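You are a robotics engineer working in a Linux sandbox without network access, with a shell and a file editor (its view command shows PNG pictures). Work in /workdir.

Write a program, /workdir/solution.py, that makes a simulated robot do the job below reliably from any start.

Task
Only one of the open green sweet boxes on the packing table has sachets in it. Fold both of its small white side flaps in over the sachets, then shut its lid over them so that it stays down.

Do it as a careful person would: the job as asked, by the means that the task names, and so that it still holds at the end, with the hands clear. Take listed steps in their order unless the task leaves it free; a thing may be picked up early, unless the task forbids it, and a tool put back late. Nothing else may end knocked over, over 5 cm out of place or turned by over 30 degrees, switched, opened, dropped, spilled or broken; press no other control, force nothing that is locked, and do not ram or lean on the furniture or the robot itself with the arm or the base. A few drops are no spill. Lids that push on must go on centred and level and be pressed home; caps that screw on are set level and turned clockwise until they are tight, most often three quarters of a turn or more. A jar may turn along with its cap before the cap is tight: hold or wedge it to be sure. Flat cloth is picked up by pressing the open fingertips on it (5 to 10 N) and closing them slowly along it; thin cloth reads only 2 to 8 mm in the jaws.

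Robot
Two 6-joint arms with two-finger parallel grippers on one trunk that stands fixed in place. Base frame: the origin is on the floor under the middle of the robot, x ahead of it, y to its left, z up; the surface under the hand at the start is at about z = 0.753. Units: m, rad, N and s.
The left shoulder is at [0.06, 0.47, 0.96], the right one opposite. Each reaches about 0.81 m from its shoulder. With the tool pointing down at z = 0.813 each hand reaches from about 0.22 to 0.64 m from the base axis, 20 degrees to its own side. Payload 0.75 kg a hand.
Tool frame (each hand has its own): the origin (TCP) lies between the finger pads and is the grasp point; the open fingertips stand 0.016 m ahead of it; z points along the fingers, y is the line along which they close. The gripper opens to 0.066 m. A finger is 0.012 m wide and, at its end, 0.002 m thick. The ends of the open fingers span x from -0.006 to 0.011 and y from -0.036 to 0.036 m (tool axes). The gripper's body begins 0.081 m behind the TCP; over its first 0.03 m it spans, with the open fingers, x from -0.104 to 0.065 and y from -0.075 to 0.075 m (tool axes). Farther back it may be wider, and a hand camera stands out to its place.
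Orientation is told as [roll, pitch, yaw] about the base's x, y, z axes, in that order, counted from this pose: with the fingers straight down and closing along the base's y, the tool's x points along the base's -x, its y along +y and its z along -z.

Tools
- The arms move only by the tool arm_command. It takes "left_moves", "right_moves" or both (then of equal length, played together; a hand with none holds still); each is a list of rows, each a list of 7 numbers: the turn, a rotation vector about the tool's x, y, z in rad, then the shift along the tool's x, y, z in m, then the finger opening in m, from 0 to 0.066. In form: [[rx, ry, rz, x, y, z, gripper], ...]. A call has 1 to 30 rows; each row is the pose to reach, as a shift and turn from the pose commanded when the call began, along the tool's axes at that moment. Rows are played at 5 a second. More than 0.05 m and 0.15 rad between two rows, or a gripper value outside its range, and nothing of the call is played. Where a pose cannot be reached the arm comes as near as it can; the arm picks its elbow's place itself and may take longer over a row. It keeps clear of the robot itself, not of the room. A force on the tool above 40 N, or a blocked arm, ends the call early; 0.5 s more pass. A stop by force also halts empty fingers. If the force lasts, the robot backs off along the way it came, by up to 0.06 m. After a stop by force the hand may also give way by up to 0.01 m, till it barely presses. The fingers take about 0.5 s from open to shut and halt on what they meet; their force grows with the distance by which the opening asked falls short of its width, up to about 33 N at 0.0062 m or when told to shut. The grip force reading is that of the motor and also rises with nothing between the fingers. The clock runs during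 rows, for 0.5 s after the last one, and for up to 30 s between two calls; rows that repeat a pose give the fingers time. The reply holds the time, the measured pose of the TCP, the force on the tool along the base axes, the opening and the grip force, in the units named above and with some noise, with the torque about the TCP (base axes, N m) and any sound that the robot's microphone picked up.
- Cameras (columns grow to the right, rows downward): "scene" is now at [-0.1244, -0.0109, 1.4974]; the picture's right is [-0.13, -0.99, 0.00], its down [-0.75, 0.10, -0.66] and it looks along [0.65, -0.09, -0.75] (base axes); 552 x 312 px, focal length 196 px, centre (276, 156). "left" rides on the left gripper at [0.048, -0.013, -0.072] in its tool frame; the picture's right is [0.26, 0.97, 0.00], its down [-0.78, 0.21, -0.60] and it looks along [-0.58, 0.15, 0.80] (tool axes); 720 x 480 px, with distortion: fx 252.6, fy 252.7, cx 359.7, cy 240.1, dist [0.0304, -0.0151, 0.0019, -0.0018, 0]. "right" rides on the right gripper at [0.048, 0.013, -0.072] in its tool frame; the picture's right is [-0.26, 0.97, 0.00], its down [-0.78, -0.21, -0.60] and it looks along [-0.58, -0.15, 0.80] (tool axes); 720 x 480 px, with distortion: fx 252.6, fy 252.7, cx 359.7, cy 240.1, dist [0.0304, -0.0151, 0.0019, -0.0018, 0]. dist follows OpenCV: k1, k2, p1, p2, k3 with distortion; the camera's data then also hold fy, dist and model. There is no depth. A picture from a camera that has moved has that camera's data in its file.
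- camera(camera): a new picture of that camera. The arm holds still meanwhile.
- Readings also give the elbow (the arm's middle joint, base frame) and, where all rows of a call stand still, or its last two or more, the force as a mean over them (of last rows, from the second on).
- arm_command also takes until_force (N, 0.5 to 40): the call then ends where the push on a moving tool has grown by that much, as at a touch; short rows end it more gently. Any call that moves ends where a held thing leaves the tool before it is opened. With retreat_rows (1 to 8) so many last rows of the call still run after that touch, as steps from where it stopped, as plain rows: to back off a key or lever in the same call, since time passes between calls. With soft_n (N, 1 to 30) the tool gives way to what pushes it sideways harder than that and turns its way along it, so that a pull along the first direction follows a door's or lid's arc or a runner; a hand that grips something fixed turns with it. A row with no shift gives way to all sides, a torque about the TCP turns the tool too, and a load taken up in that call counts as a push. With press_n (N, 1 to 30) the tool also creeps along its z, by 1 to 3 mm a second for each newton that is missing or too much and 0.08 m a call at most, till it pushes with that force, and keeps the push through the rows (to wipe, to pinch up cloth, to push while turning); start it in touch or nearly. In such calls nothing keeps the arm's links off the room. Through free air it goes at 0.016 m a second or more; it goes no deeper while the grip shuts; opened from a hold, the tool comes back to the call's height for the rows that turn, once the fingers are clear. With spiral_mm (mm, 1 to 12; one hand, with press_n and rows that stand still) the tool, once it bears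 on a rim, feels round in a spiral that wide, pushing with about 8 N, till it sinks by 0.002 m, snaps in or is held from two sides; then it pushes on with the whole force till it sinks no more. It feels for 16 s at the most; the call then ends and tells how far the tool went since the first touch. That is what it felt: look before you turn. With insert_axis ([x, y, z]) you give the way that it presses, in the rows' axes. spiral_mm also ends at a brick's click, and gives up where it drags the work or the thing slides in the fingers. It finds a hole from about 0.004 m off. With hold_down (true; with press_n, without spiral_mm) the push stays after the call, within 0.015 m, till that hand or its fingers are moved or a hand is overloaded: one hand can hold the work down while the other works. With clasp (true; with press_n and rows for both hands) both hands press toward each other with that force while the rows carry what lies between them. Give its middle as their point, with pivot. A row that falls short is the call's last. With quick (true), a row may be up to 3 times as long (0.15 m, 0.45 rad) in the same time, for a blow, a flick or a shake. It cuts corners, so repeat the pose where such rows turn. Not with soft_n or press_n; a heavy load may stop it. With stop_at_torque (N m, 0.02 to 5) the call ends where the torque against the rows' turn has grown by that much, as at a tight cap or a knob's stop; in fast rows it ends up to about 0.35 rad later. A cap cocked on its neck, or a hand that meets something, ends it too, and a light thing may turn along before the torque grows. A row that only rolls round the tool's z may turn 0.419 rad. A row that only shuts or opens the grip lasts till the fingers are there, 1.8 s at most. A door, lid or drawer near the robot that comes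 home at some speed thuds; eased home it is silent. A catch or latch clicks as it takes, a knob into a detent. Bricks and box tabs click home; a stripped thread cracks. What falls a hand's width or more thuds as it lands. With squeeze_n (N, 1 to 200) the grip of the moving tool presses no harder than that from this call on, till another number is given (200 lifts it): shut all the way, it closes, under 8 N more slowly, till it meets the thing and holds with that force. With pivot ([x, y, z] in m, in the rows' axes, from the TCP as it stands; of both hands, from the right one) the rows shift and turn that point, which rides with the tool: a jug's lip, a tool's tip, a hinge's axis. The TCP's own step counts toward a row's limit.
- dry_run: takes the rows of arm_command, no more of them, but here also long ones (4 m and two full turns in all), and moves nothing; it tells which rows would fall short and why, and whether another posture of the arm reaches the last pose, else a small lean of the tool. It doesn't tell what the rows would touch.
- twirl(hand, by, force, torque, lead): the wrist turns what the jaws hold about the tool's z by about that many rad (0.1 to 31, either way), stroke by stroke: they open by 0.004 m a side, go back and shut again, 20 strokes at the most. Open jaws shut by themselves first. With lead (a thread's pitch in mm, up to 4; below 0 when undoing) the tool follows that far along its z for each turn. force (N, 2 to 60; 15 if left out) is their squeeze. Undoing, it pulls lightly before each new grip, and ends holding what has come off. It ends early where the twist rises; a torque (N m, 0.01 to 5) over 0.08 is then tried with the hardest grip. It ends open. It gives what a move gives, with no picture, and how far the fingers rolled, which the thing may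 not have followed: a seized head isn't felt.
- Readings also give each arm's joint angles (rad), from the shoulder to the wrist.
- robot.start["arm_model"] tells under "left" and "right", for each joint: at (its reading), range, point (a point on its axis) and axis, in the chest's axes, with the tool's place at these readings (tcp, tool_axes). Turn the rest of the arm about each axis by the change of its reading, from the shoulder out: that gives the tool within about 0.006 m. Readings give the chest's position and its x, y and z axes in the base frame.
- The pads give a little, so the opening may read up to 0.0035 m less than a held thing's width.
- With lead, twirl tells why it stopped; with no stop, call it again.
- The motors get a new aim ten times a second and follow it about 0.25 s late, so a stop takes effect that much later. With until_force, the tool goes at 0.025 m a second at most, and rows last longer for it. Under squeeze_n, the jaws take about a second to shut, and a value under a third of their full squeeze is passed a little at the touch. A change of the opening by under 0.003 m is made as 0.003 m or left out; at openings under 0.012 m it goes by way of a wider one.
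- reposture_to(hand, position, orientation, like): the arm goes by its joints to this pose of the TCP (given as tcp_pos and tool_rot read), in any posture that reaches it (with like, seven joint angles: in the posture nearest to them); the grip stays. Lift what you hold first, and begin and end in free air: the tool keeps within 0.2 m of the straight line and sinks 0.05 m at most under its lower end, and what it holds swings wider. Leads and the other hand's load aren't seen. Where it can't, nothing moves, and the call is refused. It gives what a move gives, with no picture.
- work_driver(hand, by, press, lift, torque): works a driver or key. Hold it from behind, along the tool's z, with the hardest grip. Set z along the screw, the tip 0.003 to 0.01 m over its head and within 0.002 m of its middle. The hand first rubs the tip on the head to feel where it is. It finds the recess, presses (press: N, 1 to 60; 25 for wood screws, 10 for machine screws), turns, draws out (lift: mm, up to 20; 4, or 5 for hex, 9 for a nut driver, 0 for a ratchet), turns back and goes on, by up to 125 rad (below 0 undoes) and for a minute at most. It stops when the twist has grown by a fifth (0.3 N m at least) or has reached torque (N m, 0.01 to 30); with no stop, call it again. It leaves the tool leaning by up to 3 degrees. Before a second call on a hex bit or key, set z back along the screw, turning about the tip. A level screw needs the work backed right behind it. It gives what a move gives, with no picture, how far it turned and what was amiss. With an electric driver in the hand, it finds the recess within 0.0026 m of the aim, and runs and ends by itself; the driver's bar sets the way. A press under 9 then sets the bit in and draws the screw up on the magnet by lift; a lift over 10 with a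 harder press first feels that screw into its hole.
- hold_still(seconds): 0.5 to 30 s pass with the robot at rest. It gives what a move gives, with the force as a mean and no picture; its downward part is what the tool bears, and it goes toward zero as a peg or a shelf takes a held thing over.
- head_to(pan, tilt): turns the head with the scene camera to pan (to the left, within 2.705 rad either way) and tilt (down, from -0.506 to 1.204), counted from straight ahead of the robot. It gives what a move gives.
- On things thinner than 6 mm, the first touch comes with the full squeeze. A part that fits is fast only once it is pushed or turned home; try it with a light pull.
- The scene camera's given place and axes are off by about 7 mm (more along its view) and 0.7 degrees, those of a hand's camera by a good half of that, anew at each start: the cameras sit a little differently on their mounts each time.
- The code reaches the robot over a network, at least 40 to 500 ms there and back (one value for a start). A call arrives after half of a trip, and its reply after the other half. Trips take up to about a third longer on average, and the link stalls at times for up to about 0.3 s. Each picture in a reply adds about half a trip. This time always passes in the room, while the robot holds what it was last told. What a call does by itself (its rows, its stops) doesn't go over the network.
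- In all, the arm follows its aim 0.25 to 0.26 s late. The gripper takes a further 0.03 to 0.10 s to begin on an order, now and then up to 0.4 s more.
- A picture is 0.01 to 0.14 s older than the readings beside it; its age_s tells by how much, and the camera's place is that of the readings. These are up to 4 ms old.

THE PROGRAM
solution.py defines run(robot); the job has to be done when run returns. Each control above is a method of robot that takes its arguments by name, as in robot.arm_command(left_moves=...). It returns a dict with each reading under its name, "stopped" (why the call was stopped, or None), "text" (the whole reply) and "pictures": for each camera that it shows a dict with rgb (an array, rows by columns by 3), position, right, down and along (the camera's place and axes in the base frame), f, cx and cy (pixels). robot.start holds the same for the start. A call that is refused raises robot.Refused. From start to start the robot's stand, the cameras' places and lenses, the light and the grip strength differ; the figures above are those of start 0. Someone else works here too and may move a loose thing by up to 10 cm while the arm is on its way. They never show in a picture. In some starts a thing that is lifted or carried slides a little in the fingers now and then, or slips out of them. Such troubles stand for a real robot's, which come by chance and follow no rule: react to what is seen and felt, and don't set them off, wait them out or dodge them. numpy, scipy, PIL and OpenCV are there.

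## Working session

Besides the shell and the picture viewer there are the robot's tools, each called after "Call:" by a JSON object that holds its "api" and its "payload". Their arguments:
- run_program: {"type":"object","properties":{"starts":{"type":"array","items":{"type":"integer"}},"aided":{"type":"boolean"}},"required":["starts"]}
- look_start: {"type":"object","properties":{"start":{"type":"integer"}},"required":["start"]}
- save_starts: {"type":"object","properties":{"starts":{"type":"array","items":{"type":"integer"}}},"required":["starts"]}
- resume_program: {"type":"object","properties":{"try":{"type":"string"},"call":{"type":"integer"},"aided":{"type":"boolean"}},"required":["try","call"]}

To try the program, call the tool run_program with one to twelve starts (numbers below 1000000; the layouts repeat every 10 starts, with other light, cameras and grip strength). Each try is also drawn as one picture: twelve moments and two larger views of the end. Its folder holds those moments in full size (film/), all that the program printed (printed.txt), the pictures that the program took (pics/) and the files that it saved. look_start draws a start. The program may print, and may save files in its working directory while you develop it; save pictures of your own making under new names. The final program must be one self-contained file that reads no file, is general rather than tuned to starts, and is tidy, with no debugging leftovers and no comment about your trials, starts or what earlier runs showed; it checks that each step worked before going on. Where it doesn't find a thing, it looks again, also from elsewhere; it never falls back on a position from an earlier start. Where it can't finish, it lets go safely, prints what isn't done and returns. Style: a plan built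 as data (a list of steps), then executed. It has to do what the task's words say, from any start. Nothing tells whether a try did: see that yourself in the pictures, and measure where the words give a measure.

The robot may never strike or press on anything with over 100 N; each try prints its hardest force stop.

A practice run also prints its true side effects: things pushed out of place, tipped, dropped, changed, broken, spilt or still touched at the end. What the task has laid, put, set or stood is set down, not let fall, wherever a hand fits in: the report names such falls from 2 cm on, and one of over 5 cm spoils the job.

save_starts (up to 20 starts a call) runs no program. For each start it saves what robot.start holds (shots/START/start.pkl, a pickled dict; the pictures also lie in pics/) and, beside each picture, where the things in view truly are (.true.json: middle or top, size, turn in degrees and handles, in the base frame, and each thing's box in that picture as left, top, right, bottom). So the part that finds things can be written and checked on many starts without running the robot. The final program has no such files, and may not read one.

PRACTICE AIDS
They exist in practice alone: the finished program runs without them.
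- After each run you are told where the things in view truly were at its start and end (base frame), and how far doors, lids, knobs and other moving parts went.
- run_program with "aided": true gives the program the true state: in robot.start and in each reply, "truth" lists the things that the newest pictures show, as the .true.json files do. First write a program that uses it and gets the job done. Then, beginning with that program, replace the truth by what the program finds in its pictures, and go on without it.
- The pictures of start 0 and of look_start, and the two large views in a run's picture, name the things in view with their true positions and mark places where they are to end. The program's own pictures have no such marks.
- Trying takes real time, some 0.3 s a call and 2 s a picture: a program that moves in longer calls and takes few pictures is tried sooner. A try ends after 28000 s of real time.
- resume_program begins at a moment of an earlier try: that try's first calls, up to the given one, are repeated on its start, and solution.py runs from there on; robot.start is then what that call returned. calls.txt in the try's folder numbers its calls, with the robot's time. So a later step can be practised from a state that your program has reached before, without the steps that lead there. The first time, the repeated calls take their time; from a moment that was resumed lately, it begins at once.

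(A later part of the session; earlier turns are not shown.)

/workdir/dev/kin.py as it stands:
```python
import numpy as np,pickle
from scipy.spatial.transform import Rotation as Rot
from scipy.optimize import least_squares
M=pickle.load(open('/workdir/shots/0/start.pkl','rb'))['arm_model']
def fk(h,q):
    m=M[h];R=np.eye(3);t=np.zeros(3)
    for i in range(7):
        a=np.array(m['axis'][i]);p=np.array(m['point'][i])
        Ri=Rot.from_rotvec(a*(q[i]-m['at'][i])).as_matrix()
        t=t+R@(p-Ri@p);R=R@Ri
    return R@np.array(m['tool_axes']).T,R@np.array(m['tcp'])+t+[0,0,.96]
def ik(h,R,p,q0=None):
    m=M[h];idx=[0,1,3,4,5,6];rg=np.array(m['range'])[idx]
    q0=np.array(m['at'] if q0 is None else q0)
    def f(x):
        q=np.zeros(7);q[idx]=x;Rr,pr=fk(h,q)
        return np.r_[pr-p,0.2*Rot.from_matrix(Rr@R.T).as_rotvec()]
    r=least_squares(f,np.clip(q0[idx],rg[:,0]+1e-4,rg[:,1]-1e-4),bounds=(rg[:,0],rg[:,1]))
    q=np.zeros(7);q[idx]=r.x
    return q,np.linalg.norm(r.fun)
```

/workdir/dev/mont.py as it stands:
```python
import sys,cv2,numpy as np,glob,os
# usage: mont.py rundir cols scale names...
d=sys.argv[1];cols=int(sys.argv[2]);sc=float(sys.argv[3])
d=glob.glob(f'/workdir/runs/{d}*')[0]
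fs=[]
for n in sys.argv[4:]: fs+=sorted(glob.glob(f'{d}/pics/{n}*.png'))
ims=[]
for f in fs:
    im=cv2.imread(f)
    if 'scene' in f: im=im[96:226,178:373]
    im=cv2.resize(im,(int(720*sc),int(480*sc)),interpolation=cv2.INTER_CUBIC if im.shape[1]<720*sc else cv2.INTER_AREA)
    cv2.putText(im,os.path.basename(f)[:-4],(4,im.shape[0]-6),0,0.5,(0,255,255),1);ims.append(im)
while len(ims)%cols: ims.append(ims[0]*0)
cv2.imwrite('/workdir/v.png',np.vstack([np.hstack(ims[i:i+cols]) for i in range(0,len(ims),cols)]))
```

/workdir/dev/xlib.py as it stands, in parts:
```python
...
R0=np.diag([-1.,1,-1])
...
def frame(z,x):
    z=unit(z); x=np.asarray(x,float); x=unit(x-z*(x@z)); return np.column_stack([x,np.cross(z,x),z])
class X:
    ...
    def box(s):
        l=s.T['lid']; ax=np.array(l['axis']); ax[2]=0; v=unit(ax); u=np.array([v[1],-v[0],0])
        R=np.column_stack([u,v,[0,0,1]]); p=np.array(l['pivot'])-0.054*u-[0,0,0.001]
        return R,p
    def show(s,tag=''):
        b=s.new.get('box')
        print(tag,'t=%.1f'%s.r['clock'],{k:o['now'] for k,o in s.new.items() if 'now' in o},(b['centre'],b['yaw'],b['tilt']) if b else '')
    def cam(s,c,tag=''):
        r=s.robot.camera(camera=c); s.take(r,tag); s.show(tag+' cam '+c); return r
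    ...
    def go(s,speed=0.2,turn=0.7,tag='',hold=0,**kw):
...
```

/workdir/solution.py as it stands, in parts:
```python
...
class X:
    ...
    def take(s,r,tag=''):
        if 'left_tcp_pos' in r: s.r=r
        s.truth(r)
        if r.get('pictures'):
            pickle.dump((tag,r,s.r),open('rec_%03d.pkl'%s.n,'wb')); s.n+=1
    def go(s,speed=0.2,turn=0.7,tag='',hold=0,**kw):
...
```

View /workdir/v.png

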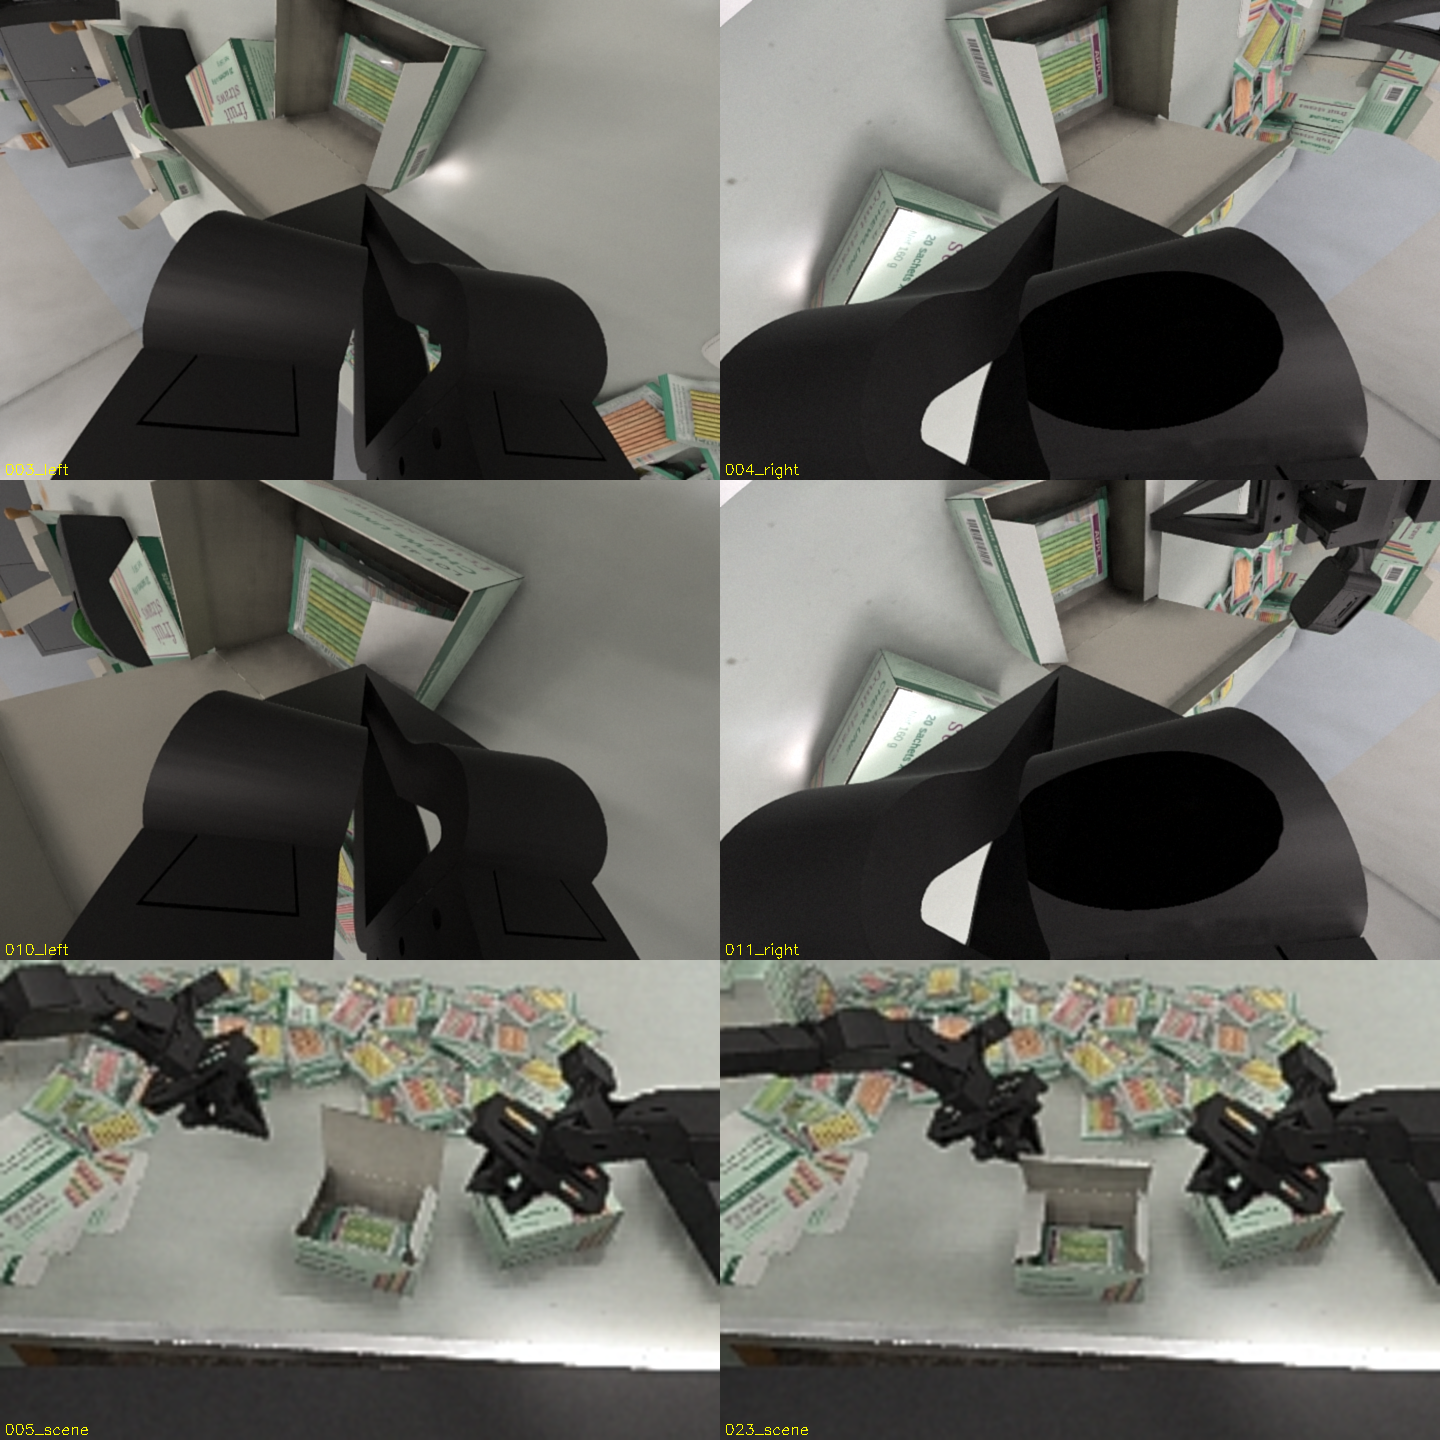

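```bash
cd /workdir; cat > dev/geo.py <<'E'
import json,numpy as np,collections
np.set_printoptions(precision=2,suppress=True)
acc=collections.defaultdict(list)
for s in range(20):
    th={}
    for c in ['scene','left','right']:
        for t in json.load(open(f'shots/{s}/pics/000_{c}.true.json'))['things']:
            th[(t['name'],tuple(t['centre']))]=t
    L=list(th.values())
    for side in('left','right'):
        parts={t['name'][len(side)+12:]:t for t in L if t['name'].startswith(side+' packed box')}
        if 'lid' not in parts: continue
        b=[t for t in L if t['name']=='packed sweet box' and np.linalg.norm(np.array(t['centre'])-parts['lid']['pivot'])<0.09]
        if not b: continue
        b=b[0];v=np.array(parts['lid']['axis']);v/=np.linalg.norm(v);R=np.column_stack([[v[1],-v[0],0],v,[0,0,1]]);o=np.array(b['centre'])
        acc['ft'].append(np.array(b['foot_top_z'])-o[2])
        for k,t in parts.items():
            for f in('centre','pivot'): acc[side,k,f].append(R.T@(np.array(t[f])-o))
            acc[side,k,'h'].append(R.T@(np.array(t['handles'][0])-o))
for k,v in acc.items(): print(k,np.mean(v,0)*1e3,np.std(v,0)*1e3,len(v))
E
python3 dev/geo.py
```

```text
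ft [-32.87  32.64] [0.33 0.48] 39
('left', 'left dust flap', 'centre') [ 2.81 65.71 43.75] [0.35 0.35 0.43] 20
('left', 'left dust flap', 'pivot') [ 0.06 72.34 32.75] [0.48 0.34 0.43] 20
('left', 'left dust flap', 'h') [-0.04 60.65 53.5 ] [0.25 0.42 0.5 ] 20
('left', 'right dust flap', 'centre') [  2.78 -65.46  43.75] [0.28 0.32 0.43] 20
('left', 'right dust flap', 'pivot') [  0.32 -72.15  32.75] [0.39 0.42 0.43] 20
('left', 'right dust flap', 'h') [  0.25 -60.7   53.5 ] [0.29 0.43 0.5 ] 20
('left', 'lid', 'centre') [52.03  0.11 87.5 ] [0.33 0.52 0.5 ] 20
('left', 'lid', 'pivot') [54.21  0.06 34.05] [0.35 0.26 0.22] 20
('left', 'lid', 'h') [ 50.64   0.2  139.  ] [0.27 0.45 0.  ] 20
('left', 'tuck flap', 'centre') [ 43.96   0.11 146.83] [0.22 0.28 0.37] 18
('left', 'tuck flap', 'pivot') [ 50.11   0.19 139.33] [0.29 0.21 0.47] 18
('left', 'tuck flap', 'h') [ 39.82   0.16 152.44] [0.25 0.5  0.5 ] 18
('right', 'left dust flap', 'centre') [ 2.74 59.45 32.37] [0.29 0.32 0.48] 19
('right', 'left dust flap', 'pivot') [-0.   72.32 32.74] [0.42 0.41 0.44] 19
('right', 'left dust flap', 'h') [ 0.05 48.51 33.  ] [0.33 0.36 0.  ] 19
('right', 'lid', 'centre') [ 0.7  -0.1  33.84] [0.45 0.37 0.36] 19
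('right', 'lid', 'pivot') [54.02  0.19 34.  ] [0.37 0.36 0.  ] 19
('right', 'lid', 'h') [-50.88   0.06  34.11] [0.22 0.37 0.31] 19
('right', 'tuck flap', 'centre') [-51.16   0.06  24.  ] [0.5 0.3 0. ] 18
('right', 'tuck flap', 'pivot') [-51.3   -0.01  33.83] [0.51 0.5  0.37] 18
('right', 'tuck flap', 'h') [-52.02  -0.15  17.  ] [0.25 0.44 0.  ] 18
```

```bash
cd /workdir/dev; cat > e2.py <<'E'
def run(robot):
    x=X(robot); x.show('start')
    B,o=x.box()
    P=lambda u,v,w:o+B@np.array([u,v,w])
    print(robot.dry_run(left_moves=[[0,0,0,0,0,0,0.066],[0,0,0,-0.5,0,0,0.066]])['text'])
    tip=lambda R,p,g=0:(R,p-0.016*R[:,2],g)
    RL=frame([0.3,-0.6,-0.7],[-1,0,0]); RR=frame([0.3,0.6,-0.7],[-1,0,0])
    log=[]
    pl=np.array([0.40,0.12,1.0]); pr=np.array([0.36,-0.14,1.0])
    for h,R,p in(('left',RL,pl),('right',RR,pr)):
        r=robot.reposture_to(hand=h,position=list(p),orientation=list(Rot.from_matrix(R@R0).as_euler('xyz')))
        x.cmd[h]=(R,p); print(r['text'][:900])
    log.append((dict(x.cmd),r))
    r=robot.hold_still(seconds=3); log.append((dict(x.cmd),r))
    for d in ([0,0,1],[1,0,0],[0,1,0]):
        d=np.array(d)
        for k in [1,2,3,4,5,6,7,6,5,4,3,2,1,0,-1,-2,-1,0]:
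            r=x.go(left=(RL,pl+d*k*.005),right=(RR,pr+d*k*.005),tag=f'{d} {k}'); log.append((dict(x.cmd),r))
            if k==7:
                r=robot.hold_still(seconds=3); log.append((dict(x.cmd),r))
    rng=np.random.default_rng(0)
    for i in range(25):
        dR=Rot.from_rotvec(rng.normal(0,.12,3)).as_matrix(); d=rng.uniform(-.03,.03,3)
        r=x.go(left=(dR@RL,pl+d),right=(dR@RR,pr+d),tag='rnd',speed=rng.choice([0.03,0.2])); log.append((dict(x.cmd),r))
    pickle.dump(log,open('log.pkl','wb'))
    # gripper views
    RR=frame([0,1,0.15],[0,0,-1]); pr=np.array([0.30,-0.10,1.08])
    x.go(right=(RR,pr,0.066),tag='viewer')
    for g in (0,0.066):
      for xd in([-1,0,0],[0,1,0],[0,-1,0]):
        R=frame([0,0,-1],xd)
        x.go(left=(R,[0.30,0.10,0.96],g),tag='model',hold=3); x.cam('right')
E
cat xlib.py e2.py > ../solution.py
```

```text
(no output)
```

Call:
{"api": "run_program", "payload": {"starts": [0], "aided": true}}

```text
start 0: the program ran to its end; ended at 130 s after 99 calls; force stops 0; side effects: none; picture: runs/003_start0/film.png
truly, at the start (base frame, m): left packed box left dust flap middle [0.396, 0.047, 0.83], turned to 60.0 degrees (shut 0.0, open 150.0); left packed box right dust flap middle [0.357, -0.078, 0.83], turned to 60.0 degrees (shut 0.0, open 150.0); left packed box lid middle [0.424, -0.03, 0.873], turned to 88.0 degrees (shut 0.0, open 115.0); left packed box tuck flap middle [0.416, -0.028, 0.933], turned to 62.1 degrees (shut 10.0, open 80.0); packed sweet box middle [0.374, -0.015, 0.786], turned -107.0 degrees; sweet sachet middle [0.376, -0.015, 0.776], turned -17.0 degrees; right packed box left dust flap middle [0.396, -0.171, 0.818], turned to -0.0 degrees (shut 0.0, open 150.0);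 sweet sachet middle [0.376, -0.015, 0.77], turned -17.0 degrees; sweet sachet middle [0.377, -0.005, 0.764], turned -17.0 degrees; sweet sachet middle [0.377, 0.005, 0.758], turned -17.0 degrees; right packed box lid middle [0.41, -0.229, 0.82], turned to -0.0 degrees (shut 0.0, open 115.0); right packed box tuck flap middle [0.361, -0.244, 0.81], turned to 10.0 degrees (shut 10.0, open 80.0); tuck flap middle [0.457, 0.293, 0.754], turned to -0.3 degrees (shut 0.0, open 90.0); tuck flap middle [0.458, 0.297, 0.755], turned to -0.3 degrees (shut 0.0, open 90.0); packed sweet box middle [0.41, -0.229, 0.786], turned -74.0 degrees; tuck flap middle [0.41, 0.348, 0.76], turned to -0.0 degrees (shut 0.0, open 90.0)
truly, at the end (base frame, m): left packed box left dust flap middle [0.396, 0.047, 0.83], turned to 60.0 degrees (shut 0.0, open 150.0); left packed box right dust flap middle [0.357, -0.078, 0.83], turned to 60.0 degrees (shut 0.0, open 150.0); left packed box lid middle [0.424, -0.03, 0.873], turned to 88.0 degrees (shut 0.0, open 115.0); left packed box tuck flap middle [0.416, -0.028, 0.933], turned to 62.1 degrees (shut 10.0, open 80.0); packed sweet box middle [0.374, -0.015, 0.786], turned -107.0 degrees; sweet sachet middle [0.376, -0.015, 0.776], turned -17.0 degrees; sweet sachet middle [0.377, -0.005, 0.764], turned -17.0 degrees; sweet sachet middle [0.376, -0.015, 0.77], turned -17.0 degrees; sweet sachet middle [0.377, 0.005, 0.758], turned -17.0 degrees; right packed box left dust flap middle [0.396, -0.171, 0.818], turned to -0.0 degrees (shut 0.0, open 150.0); right packed box lid middle [0.41, -0.229, 0.82], turned to -0.0 degrees (shut 0.0, open 115.0); tuck flap middle [0.457, 0.293, 0.754], turned to -0.3 degrees (shut 0.0, open 90.0); tuck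 flap middle [0.458, 0.297, 0.755], turned to -0.3 degrees (shut 0.0, open 90.0); tuck flap middle [0.41, 0.348, 0.76], turned to -0.0 degrees (shut 0.0, open 90.0); tuck flap middle [0.425, 0.345, 0.756], turned to 0.0 degrees (shut 0.0, open 90.0); tuck flap middle [0.43, 0.352, 0.759], turned to 0.0 degrees (shut 0.0, open 90.0)
truly, parts that move: left packed box left dust flap turns from 0 (shut) to 150 (open) degrees: 60 at the start, 60 to 60 on the way, 60 at the end; left packed box right dust flap turns from 0 (shut) to 150 (open) degrees: 60 at the start, 60 to 60 on the way, 60 at the end; left packed box lid turns from 0 (shut) to 115 (open) degrees: 88 at the start, 88 to 88 on the way, 88 at the end; left packed box tuck flap turns from 10 (shut) to 80 (open) degrees: 62.1 at the start, 62.1 to 62.1 on the way, 62.1 at the end; right packed box left dust flap turns from 0 (shut) to 150 (open) degrees: -0 at the start, -0 to -0 on the way, -0 at the end; right packed box lid turns from 0 (shut) to 115 (open) degrees: -0 at the start, -0 to -0 on the way, -0 at the end; right packed box tuck flap turns from 10 (shut) to 80 (open) degrees: 10 at the start, 10 to 10 on the way, 10 at the end; tuck flap turns from 0 (shut) to 90 (open) degrees: -0.3 at the start, -0.3 to -0.3 on the way, -0.3 at the end
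 0.9 -16.3] deg [-1.3  1.8 -0.1] F [12.1, 10.7, 1.1] w 0.0659 
  rnd left t=93.2 err mm [  0.7  -2.1 -18.2] deg [ 1.4  1.5 -0.5] F [11.5, -8.8, -1.0] w 0.0659 
  rnd right t=93.2 err mm [-2.3 -0.9 -6.4] deg [-0.6  0.7 -0.2] F [-12.3, -9.3, -4.7] w 0.0659 
  rnd left t=95.4 err mm [  2.3  -1.3 -15.5] deg [1.  1.3 0.1] F [11.0, -12.1, -1.6] w 0.0659 
  rnd right t=95.4 err mm [  0.8   1.7 -13.1] deg [-1.4  1.2  0.1] F [13.0, 8.2, -0.7] w 0.0659 
  rnd left t=98.1 err mm [-3.1  2.7 -7.8] deg [ 0.9  0.5 -0. ] F [-13.9, 9.2, -3.7] w 0.0659 
  rnd right t=98.1 err mm [-3.9 -1.2 -5.7] deg [-0.3  0.3  0.1] F [-11.1, -6.0, -2.2] w 0.0659 
  rnd left t=99.9 err mm [ -1.    1.1 -25.5] deg [2.2 2.1 0.3] F [-2.5, -0.5, -8.1] w 0.0659 
  rnd right t=99.9 err mm [ -1.3  -2.2 -13.1] deg [-1.   1.3 -0.2] F [-4.3, -5.0, -8.2] w 0.0659 
  rnd left t=102.5 err mm [  2.2  -1.2 -15.4] deg [1.  1.5 0. ] F [11.9, -11.2, -0.2] w 0.0659 
  rnd right t=102.5 err mm [-0.3 -2.2 -1.5] deg [-0.6  0.4  0.2] F [0.3, -1.4, 6.4] w 0.0659 
  viewer right t=105.9 err mm [-2.1 -0.2 -5.9] deg [-1.   1.1 -0. ] F [-11.3, -5.7, 2.3] w 0.0659 
  model left t=108.2 err mm [-1.6  4.5 -7.3] deg [ 0.7  0.4 -0.1] F [-9.4, 15.7, -4.9] w 0.0 
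 cam right t=108.2 {'left dust flap': 60.0, 'right dust flap': 60.0, 'lid': 88.0, 'tuck flap': 62.1} ([0.374, -0.015, 0.786], -107.0, 0)
  model left t=111.9 err mm [-1.7  2.9 -6.2] deg [0.8 0.7 0.1] F [-5.0, 6.7, -1.4] w 0.0 
 cam right t=111.9 {'left dust flap': 60.0, 'right dust flap': 60.0, 'lid': 88.0, 'tuck flap': 62.1} ([0.374, -0.015, 0.786], -107.0, 0)
  model left t=117.8 err mm [-1.1  1.8 -6.6] deg [ 0.7  0.5 -0.3] F [2.3, -1.8, 2.0] w 0.0 
 cam right t=117.8 {'left dust flap': 60.0, 'right dust flap': 60.0, 'lid': 88.0, 'tuck flap': 62.1} ([0.374, -0.015, 0.786], -107.0, 0)
  model left t=121.5 err mm [-1.   1.8 -6.3] deg [0.7 0.5 0.5] F [-5.5, 10.2, -3.3] w 0.0656 
 cam right t=121.5 {'left dust flap': 60.0, 'right dust flap': 60.0, 'lid': 88.0, 'tuck flap': 62.1} ([0.374, -0.015, 0.786], -107.0, 0)
  model left t=125.2 err mm [-0.8  1.4 -6.3] deg [0.6 0.5 0.3] F [-2.8, 5.5, -0.7] w 0.0656 
 cam right t=125.2 {'left dust flap': 60.0, 'right dust flap': 60.0, 'lid': 88.0, 'tuck flap': 62.1} ([0.374, -0.015, 0.786], -107.0, 0)
  model left t=129.7 err mm [-1.8  0.7 -6.3] deg [ 0.8  0.2 37.8] F [-3.5, 6.0, -1.0] w 0.0656 
 cam right t=129.7 {'left dust flap': 60.0, 'right dust flap': 60.0, 'lid': 88.0, 'tuck flap': 62.1} ([0.374, -0.015, 0.786], -107.0, 0)
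```

```bash
cd /workdir; head -12 runs/003_start0/printed.txt | cut -c1-400; cd dev; python3 - <<'E'
import pickle,numpy as np
from kin import *
np.set_printoptions(precision=1,suppress=True,linewidth=200)
log=pickle.load(open('../runs/003_start0/log.pkl','rb'))
R0=np.diag([-1.,1,-1])
for i,(cmd,r) in enumerate(log):
    if 22<i<58 and i%2: continue
    h='left'
    q=np.array(r[h+'_joint angles']); qc,e=ik(h,*cmd[h],q)
    Rr=Rot.from_euler('xyz',r[h+'_tool_rot']).as_matrix()@R0
    pr=np.array(r[h+'_tcp_pos'])
    if i==0:q0=qc
    f=lambda v:' '.join('%4.0f'%a for a in v)
    print(i,'qc',f(((qc-q0)*1e3)[[0,1,3,4,5,6]]),'| err',f(((q-qc)*1e3)[[0,1,3,4,5,6]]),'| p',(pr-cmd[h][1])*1e3, 'fk',(fk(h,q)[1]-pr)*1e3 if i%10==0 else '')
E
python3 mont.py 003 3 0.8 '0[89]*' '1*'
```

```text
start t=0.0 {'left dust flap': 60.0, 'right dust flap': 60.0, 'lid': 88.0, 'tuck flap': 62.1} ([0.374, -0.015, 0.786], -107.0, 0)
left hand would fall short: row 2 (row 2: the arm is stretched; short by 0.35 m and 0.0 rad; no clear posture reaches the last pose from here)
clock: 2.0
left_tcp_pos: [0.3993, 0.1188, 0.9826]
left_tool_rot: [-0.698, -0.208, 0.196]
left_contact_force: [12.9, -11.8, 1.1]
left_wrist_torque: [0.23, 0.32, -0.2]
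left_grip_width: 0.0659
left_gripper_force: 0.1
left_joint angles: [0.684, 0.105, 0.0, 1.876, 0.569, 0.564, 0.41]
left_elbow: [0.1301, 0.4129, 1.2519]
right_tcp_pos: [0.3126, -0.1672, 1.108]
0 qc    0    0    0    0    0    0 | err    1   36   -5   -6   12    9 | p [ -0.6  -1.1 -17.4] fk [0.3 0.1 0.3]
1 qc    0    0    0    0    0    0 | err    1   36   -5   -6   12    9 | p [ -0.6  -1.1 -17.4] fk 
2 qc   -0   -6  -10  -14   14   17 | err    1   36    5   -3    5    3 | p [ -1.5   0.1 -20.8] fk 
3 qc   -0  -12  -21  -27   27   32 | err    1   36   14    2   -2   -3 | p [ -1.9   0.6 -22.6] fk 
4 qc   -0  -17  -31  -40   41   48 | err    1   34   19    2   -3   -6 | p [ -2.4   1.2 -23. ] fk 
5 qc   -0  -22  -43  -52   55   62 | err    1   34   17    4   -3   -7 | p [ -2.1   0.8 -22.8] fk 
6 qc   -0  -27  -54  -64   69   76 | err    1   34   20    4   -5   -7 | p [ -2.    0.8 -23.3] fk 
7 qc   -0  -32  -65  -74   83   90 | err    1   36   14    3   -2   -8 | p [ -1.2  -0.2 -23.2] fk 
8 qc   -0  -36  -77  -85   98  103 | err    1   36   15    4   -2   -7 | p [ -1.2  -0.1 -22.7] fk 
9 qc   -0  -36  -77  -85   98  103 | err    1   36   15    4   -2   -7 | p [ -1.2  -0.1 -22.6] fk 
10 qc   -0  -32  -65  -74   83   90 | err    1   31    4    0    5   -2 | p [ -0.5  -0.9 -16.8] fk [ 0.1  0.1 -0.3]
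11 qc   -0  -27  -54  -64   69   76 | err    1   27   -3   -1    6   -3 | p [  0.2  -1.5 -12.2] fk 
12 qc   -0  -22  -43  -52   55   62 | err    1   22   -2   -0    4   -1 | p [  0.1  -1.4 -10.2] fk 
13 qc   -0  -17  -31  -40   41   48 | err    1   16    1    1    4   -4 | p [-0.7 -0.8 -8.4] fk 
14 qc   -0  -12  -21  -27   27   32 | err    1   11   -1   -2    5   -1 | p [-0.5 -0.8 -5. ] fk 
15 qc   -0   -6  -10  -14   14   17 | err    1    5   -2   -3    5    3 | p [-0.8 -0.5 -2.6] fk 
16 qc    0   -0   -0   -0    0    0 | err    1    1   -1   -3    5    2 | p [-1.  -0.3 -0.5] fk 
17 qc    0    6   10   15  -13  -17 | err    1    2   -3   -2    6    2 | p [-0.6 -0.6 -0.7] fk 
18 qc    0   13   20   30  -27  -35 | err    1    3    0   -1    8   -3 | p [-1.5 -0.1 -1.6] fk 
19 qc    0    6   10   15  -13  -17 | err    1    9   10    7   -3  -10 | p [-1.8  0.6 -7.8] fk 
20 qc    0   -0    0    0   -0   -0 | err    1   15   20    8   -4  -10 | p [ -3.4   2.  -14.2] fk [-0.2 -0.  -0.5]
21 qc   -9   12  -15    5    7   -9 | err    3    3   18    1   -2   -1 | p [-3.7  1.7 -8. ] fk 
22 qc  -17   24  -31    9   15  -18 | err    1   -2   18   -1   -1    1 | p [-4.   2.4 -6.5] fk 
24 qc  -34   48  -63   16   30  -33 | err    4   -2   18   -3   -2    4 | p [-4.4  1.9 -6.8] fk 
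26 qc  -50   73  -96   22   45  -47 | err    4    2   20    0   -5   -1 | p [-4.3  2.1 -8.2] fk 
28 qc  -57   85 -113   24   53  -53 | err    2    1   17   -1   -3   -2 | p [-3.6  1.7 -7.7] fk 
30 qc  -42   60  -79   19   37  -40 | err   -6   26    2    4    5  -14 | p [  1.4   1.2 -14.1] fk [0.1 0.6 0.1]
32 qc  -26   36  -47   13   22  -26 | err   -4   38   -3    5    7   -8 | p [  1.8   0.2 -17.8] fk 
34 qc   -9   12  -15    5    7   -9 | err   -2   38   -4    3    7   -6 | p [  1.5  -0.6 -17.2] fk 
36 qc    9  -12   15   -5   -7   10 | err   -3   36   -2    4    5   -6 | p [  1.4  -0.5 -16.6] fk 
38 qc    9  -12   15   -5   -7   10 | err   -1   25   15    2   -2   -6 | p [ -2.    2.1 -17.6] fk 
40 qc  -11  -10   12   12    3  -19 | err    2   23    4   -1   -1   -2 | p [ -0.4  -0.5 -12.1] fk [-0.1  0.1 -0.4]
42 qc  -33  -28   36   36   11  -57 | err    4   39   -2   -0   -6    1 | p [  0.9  -2.6 -16.4] fk 
44 qc  -56  -47   59   59   20  -94 | err    3   36   -1   -1   -5   -2 | p [  1.   -1.8 -15.9] fk 
46 qc  -80  -64   81   80   30 -131 | err    1   34   -1    0   -4   -1 | p [  1.4  -1.7 -15.1] fk 
48 qc  -68  -56   70   70   25 -113 | err   -4   25    9    7    1  -11 | p [ -0.4   1.8 -15.4] fk 
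50 qc  -45  -38   48   47   15  -75 | err   -4    7   18    5    6  -12 | p [ -2.9   3.8 -10.5] fk [-0.4 -0.2  0.1]
52 qc  -22  -19   24   24    7  -38 | err   -3    2   17    5    5   -9 | p [-3.3  3.2 -8. ] fk 
54 qc    0   -0    0    0   -0   -0 | err   -4    1   16    4    7   -8 | p [-3.2  3.6 -7.7] fk 
56 qc   21   20  -25  -25   -6   38 | err   -2    1   19    6    4   -8 | p [-3.4  3.9 -8.3] fk 
58 qc    0   -0    0    0   -0   -0 | err    3   20    0   -1   -2   -0 | p [-0.3 -1.6 -9.8] fk 
59 qc   52 -148   88 -209   -7  272 | err   -5   32    1   13    5  -12 | p [  1.5   0.2 -15.6] fk 
60 qc   34  105 -245 -182  163   14 | err    4   -7   31   -1   -9    4 | p [-5.6  3.3 -8.4] fk [-0.  -0.1  0.4]
61 qc  -47   42   38  271 -102 -444 | err    1   37   -0  -11    1    5 | p [ -0.2  -0.2 -18.3] fk 
62 qc  -96   85 -107  135  239 -121 | err    1    3   16    1   -5   -6 | p [-2.6  1.3 -7. ] fk 
63 qc  -63  -11  108  409  -96 -515 | err   -2   38   -6  -12    9   13 | p [  1.   -0.4 -17. ] fk 
64 qc  -21  -63  -45 -178  135  185 | err   -1   35   19    0  -11   -1 | p [  0.1   1.3 -23.1] fk 
65 qc  170   31  -39 -825  -49  836 | err   -3    5   10    4    8    2 | p [-1.6  3.5 -6.9] fk 
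66 qc  -11  113 -206 -327  285  518 | err    3    2   20   -7   -9    4 | p [-3.3  2.1 -8.1] fk 
67 qc  -27   -7  -67   82  219 -122 | err    4   34    3   -6   -3    8 | p [  0.4  -1.5 -17.5] fk 
68 qc  -30  -40  144  390  -23 -503 | err    0   34   -2   -4    7    6 | p [ -0.1  -0.3 -14.9] fk 
69 qc   57   42 -108 -123   91  403 | err   -5   -1   21    9   -6  -14 | p [-1.9  3.6 -7.4] fk 
70 qc   26   -0  -16 -529  -53  558 | err    0   32    1   19    9  -11 | p [ -2.1  -1.  -17.4] fk [ 0.3  0.  -0. ]
71 qc  -66  113 -241   -2  317  161 | err    3   -1   20   -7   -3    3 | p [-3.8  2.3 -7.3] fk 
72 qc  -45   53  -12 -174    2  236 | err  -10   35    0   23   14  -25 | p [ -0.6   1.7 -17.7] fk 
73 qc   25  -98  -25 -297  187  134 | err   -3   34   17    3   -4    3 | p [ -0.2   1.8 -21.6] fk 
74 qc    3   31   76  563 -269 -560 | err   -0    3   -2  -19   10    4 | p [-1.4 -0.9 -1.4] fk 
75 qc    3   44   38  -62 -113 -153 | err   -5    7   18   19  -11  -19 | p [-1.1  3.  -8.5] fk 
76 qc   24   87 -191 -144   68  173 | err   -5    6   13    3   -2   -9 | p [-0.   3.3 -8.7] fk 
77 qc   -8   99 -138 -234  101  334 | err    4    5   -4    1    0   -3 | p [-0.6 -2.2 -0.7] fk 
78 qc  -58   -7  -32  155   86 -332 | err    3   37   -6  -13   -2   15 | p [  2.4  -2.3 -16.6] fk 
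79 qc  -79  -12  -32  197   43 -115 | err    2   37   -1   -1    2   -8 | p [  0.7  -2.1 -18.2] fk 
80 qc  238  -97   71 -1047 -111 1002 | err   -5   32    1   11   -7   -8 | p [  2.3  -1.3 -15.5] fk [-0.2  0.2  0.3]
81 qc   17  139 -187  -74  103   66 | err    2    1   19   -8   -4    4 | p [-3.1  2.7 -7.8] fk 
82 qc  -42  104 -203   83  155 -120 | err    3   36   15  -14   -7   12 | p [ -1.    1.1 -25.5] fk 
83 qc  -96  -42  -20   62  181 -221 | err   -1   36   -0    3   -3   -5 | p [  2.2  -1.2 -15.4] fk 
```

View /workdir/v.png

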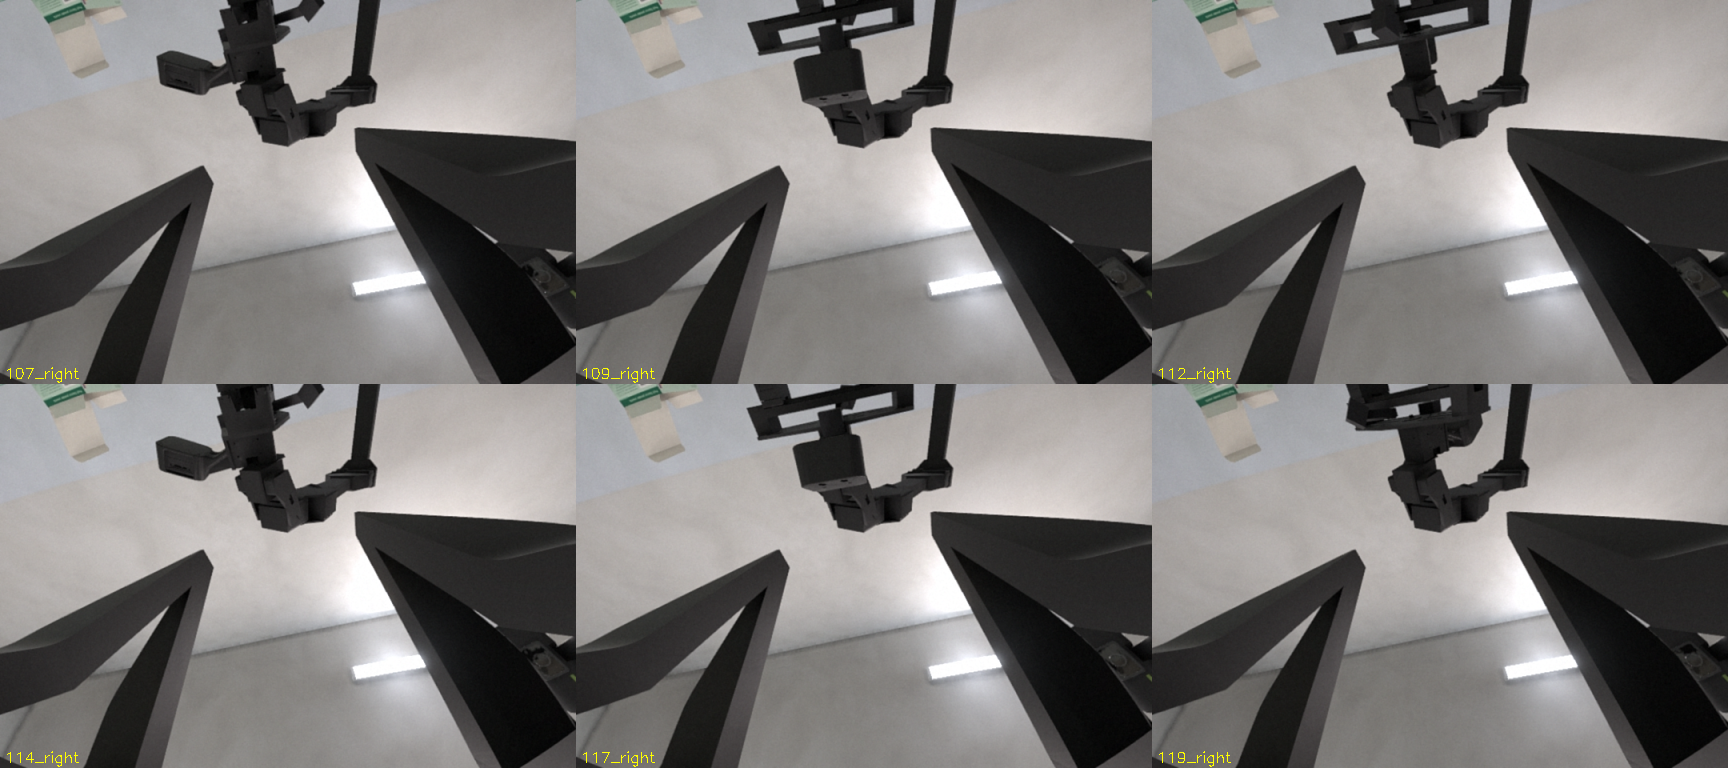

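```bash
cd /workdir/dev; cat > ctl.py <<'E'
import numpy as np
import cv2
from scipy.spatial.transform import Rotation as Rot

HANDS = ("left", "right")
TOOL_DOWN = np.diag([-1.0, 1.0, -1.0])
JOINTS = [0, 1, 3, 4, 5, 6]
ROW_TIME = 0.2
OPEN = 0.066


def unit(v):
    v = np.asarray(v, float)
    return v / np.linalg.norm(v)


def turn(rotvec):
    return cv2.Rodrigues(np.asarray(rotvec, float))[0]


def rotvec(R):
    return Rot.from_matrix(R).as_rotvec()


def pose(R=np.eye(3), p=(0, 0, 0)):
    T = np.eye(4)
    T[:3, :3], T[:3, 3] = R, p
    return T


def inv(T):
    return pose(T[:3, :3].T, -T[:3, :3].T @ T[:3, 3])


def apply(T, points):
    return np.asarray(points, float) @ T[:3, :3].T + T[:3, 3]


def axes(z, x):
    z = unit(z)
    x = unit(np.asarray(x, float) - z * np.dot(x, z))
    return np.column_stack([x, np.cross(z, x), z])


def blend(A, B, s):
    return pose(A[:3, :3] @ turn(s * rotvec(A[:3, :3].T @ B[:3, :3])), A[:3, 3] + s * (B[:3, 3] - A[:3, 3]))


def gap(A, B):
    return np.linalg.norm(A[:3, 3] - B[:3, 3]), np.linalg.norm(rotvec(A[:3, :3].T @ B[:3, :3]))


class Arm:
    """Kinematics of one arm, and the lead that its joints need to overcome friction."""

    def __init__(self, name, start):
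        self.name = name
        model = start["arm_model"][name]
        chest = pose(np.array(start["chest axes"]).T, start["chest position"])
        self.q0 = np.array(model["at"])[JOINTS]
        self.limits = np.array(model["range"])[JOINTS]
        self.points = apply(chest, np.array(model["point"])[JOINTS])
        self.axes = np.array([chest[:3, :3] @ unit(model["axis"][j]) for j in JOINTS])
        self.home = chest @ pose(Rot.from_matrix(np.array(model["tool_axes"]).T).as_matrix(), model["tcp"])
        self.lead = {1: np.array([3, -1, 2, 3, 4, 3]) * 1e-3, -1: np.array([-3, -35, -18, -3, -4, -3]) * 1e-3}
        self.read(start)
        self.aim, self.q_aim = self.tcp, self.q
        self.grip = float(np.clip(start[name + "_grip_width"], 0, OPEN))

    def forward(self, q):
        T, axes_, points = np.eye(4), [], []
        for axis, point, angle in zip(self.axes, self.points, q - self.q0):
            axes_.append(T[:3, :3] @ axis)
            points.append(apply(T, point))
            R = turn(axis * angle)
            T = T @ pose(R, point - R @ point)
        T = T @ self.home
        return T, np.hstack([np.cross(axes_, T[:3, 3] - np.array(points)), axes_]).T

    def inverse(self, goal, q):
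        for _ in range(30):
            T, J = self.forward(q)
            miss = np.r_[goal[:3, 3] - T[:3, 3], rotvec(goal[:3, :3] @ T[:3, :3].T)]
            if np.abs(miss).max() < 1e-5:
                break
            step = np.linalg.solve(J.T @ J + 1e-5 * np.eye(6), J.T @ miss)
            q = np.clip(q + step / max(1, np.abs(step).max() / 0.3), self.limits[:, 0], self.limits[:, 1])
        return q

    def read(self, reply):
        R = Rot.from_euler("xyz", reply[self.name + "_tool_rot"]).as_matrix() @ TOOL_DOWN
        self.tcp = pose(R, reply[self.name + "_tcp_pos"])
        self.q = self.inverse(self.tcp, np.array(reply[self.name + "_joint angles"])[JOINTS])
E
cat > xlib.py <<'E'
import pickle
np.set_printoptions(precision=4, suppress=True, linewidth=160)
class X:
    def __init__(s,robot):
        s.robot=robot; s.r=robot.start
        if 'arm_model' not in s.r: s.r['arm_model']=ARM_MODEL
        s.arm={h:Arm(h,s.r) for h in HANDS}
        s.T={}; s.n=0; s.truth(s.r)
        for h,a in s.arm.items():
            T=a.forward(a.q+(a.lead[1]+a.lead[-1])/2)[0]
            r=robot.reposture_to(hand=h,position=list(map(float,T[:3,3])),orientation=list(map(float,Rot.from_matrix(T[:3,:3]@TOOL_DOWN).as_euler('xyz'))),like=list(s.r[h+'_joint angles']))
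            a.aim=T; a.q_aim=a.inverse(T,a.q); s.take(r)
    def truth(s,r):
        t=r.get('truth') or []
        new={}
        for o in t:
            n=o['name']
            if n.startswith('left packed box '): new[n[16:]]=o
        for o in t:
            if o['name']=='packed sweet box':
                ref=new.get('lid') or s.T.get('lid')
                if ref and np.linalg.norm(np.array(o['centre'])-ref['pivot'])<0.09: new['box']=o
        s.T.update(new); s.new=new
    def box(s):
        l=s.T['lid']; ax=np.array(l['axis']); ax[2]=0; v=unit(ax); u=np.array([v[1],-v[0],0])
        return pose(np.column_stack([u,v,[0,0,1]]),np.array(l['pivot'])-0.0541*u-[0,0,0.0013])
    def show(s,tag=''):
        b=s.new.get('box')
        print(tag,'t=%.1f'%s.r['clock'],' '.join('%s=%s'%(k[:4],o['now']) for k,o in s.new.items() if 'now' in o),(b['centre'],b['yaw'],b['tilt']) if b else '')
    def cam(s,c,tag=''):
        r=s.robot.camera(camera=c); s.take(r,tag); s.show('%s rec%d %s'%(tag,s.n-1,c)); return r
    def take(s,r,tag=''):
        if 'left_tcp_pos' in r:
            s.r=r
            for a in s.arm.values(): a.read(r)
        s.truth(r)
        if r.get('pictures'):
            pickle.dump((tag,r,s.r),open('rec_%03d.pkl'%s.n,'wb')); s.n+=1
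    def go(s,speed=0.12,rate=0.45,tag='',hold=0,grip={},quiet=False,**kw):
        way={h:kw.pop(h) for h in HANDS if h in kw}
        rows={}; dirs={}; goal={}
        for h,pts in way.items():
            a=s.arm[h]
            if not isinstance(pts,list): pts=[pts]
            a.grip=grip.get(h,a.grip)
            A=a.tcp; q=a.q; lead=a.q_aim-a.q; out=[]; run=np.zeros(6)
            for Bp in pts:
                d,ang=gap(A,Bp); n=max(1,int(np.ceil(max(d/speed,ang/rate)/ROW_TIME)))
                for i in range(1,n+1):
                    q2=a.inverse(blend(A,Bp,i/n),q); dq=q2-q
                    run=np.where(run*dq>0,run+dq,dq)
                    new=np.where(run>3e-4,a.lead[1],np.where(run<-3e-4,a.lead[-1],lead))
                    if i==1 and np.abs(new-lead).max()>0.012: out.append(q+new*.85+lead*.15)
                    lead=new; q=q2; out.append(q+lead)
                A=Bp
            rows[h]=out; dirs[h]=run; goal[h]=A
        N=max(len(v) for v in rows.values())+hold
        for h in rows: rows[h]+= [rows[h][-1]]*(N-len(rows[h]))
        for i in range(0,N,30):
            args={}
            for h in rows:
                a=s.arm[h]; rel=[inv(a.aim)@a.forward(q)[0] for q in rows[h][i:i+30]]
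                args[h+'_moves']=[list(map(float,np.r_[rotvec(T[:3,:3]),T[:3,3],a.grip])) for T in rel]
            r=s.robot.arm_command(**args,**{k:v for k,v in kw.items() if k!='learn'}); s.take(r,tag)
            for h in rows:
                a=s.arm[h]; a.q_aim=rows[h][i:i+30][-1]; a.aim=a.forward(a.q_aim)[0]
            if r['stopped']:
                print('STOPPED',r['stopped'])
                break
        for h in rows:
            a=s.arm[h]
            if kw.get('learn',True) and not r['stopped']:
                for j in range(6):
                    if abs(dirs[h][j])>0.01:
                        L=a.lead[int(np.sign(dirs[h][j]))]; L[j]+=(0.6 if j<3 else 0.3)*np.clip(a.q_aim[j]-a.q[j]-L[j],-.01,.01)
            if not quiet: print('  ',tag,h[0],'t=%.1f'%r['clock'],'err',((a.tcp-goal[h])[:3,3]*1e3).round(1),np.degrees(rotvec(a.tcp[:3,:3]@goal[h][:3,:3].T)).round(1),'F',r[h+'_contact_force'],'q5=%.2f'%a.q[4],[l for l in r['text'].split('\n') if 'sound' in l or 'heard' in l or 'short' in l] or '')
        return r
def tip(B,R,p): return B@pose(R,np.array(p)*1e-3)@pose(p=(0,0,-0.016))
E
python3 -c "
import pickle
print('ARM_MODEL=',pickle.load(open('/workdir/shots/0/start.pkl','rb'))['arm_model'])" >> xlib.py
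cat > e3.py <<'E'
def run(robot):
    x=X(robot); x.show('start')
    B=x.box()
    RR=axes([0.1,1,-0.9],[0,0,-1]); pr=np.array([0.30,-0.05,1.0])
    x.go(left=pose(TOOL_DOWN,[0.30,0.12,1.0]))
    x.go(right=pose(RR,pr),tag='viewer')
    for g,xd in ((0,[-1,0,0]),(0,[0,1,0]),(0.066,[0,1,0])):
        x.go(left=pose(axes([0,0,-1],xd),[0.30,0.05,0.97]),grip={'left':g},tag='model',hold=3); x.cam('right')
    RL=axes([0.2,-0.6,-0.8],[-1,0,0]); RR=axes([0.2,0.6,-0.8],[-1,0,0])
    x.go(left=tip(B,RL,(-10,130,130)),right=tip(B,RR,(-10,-130,130)),grip={'left':0,'right':0},tag='hover')
    rng=np.random.default_rng(0)
    for i in range(14):
        d=rng.uniform(-1,1,3)*(30 if i<6 else 4)
        x.go(left=tip(B,RL,d+(-10,130,130)),right=tip(B,RR,d+(-10,-130,130)),tag='rnd',speed=0.05)
    for a in x.arm.values(): print(a.lead)
E
cat ctl.py xlib.py e3.py > ../solution.py
```

```text
(no output)
```

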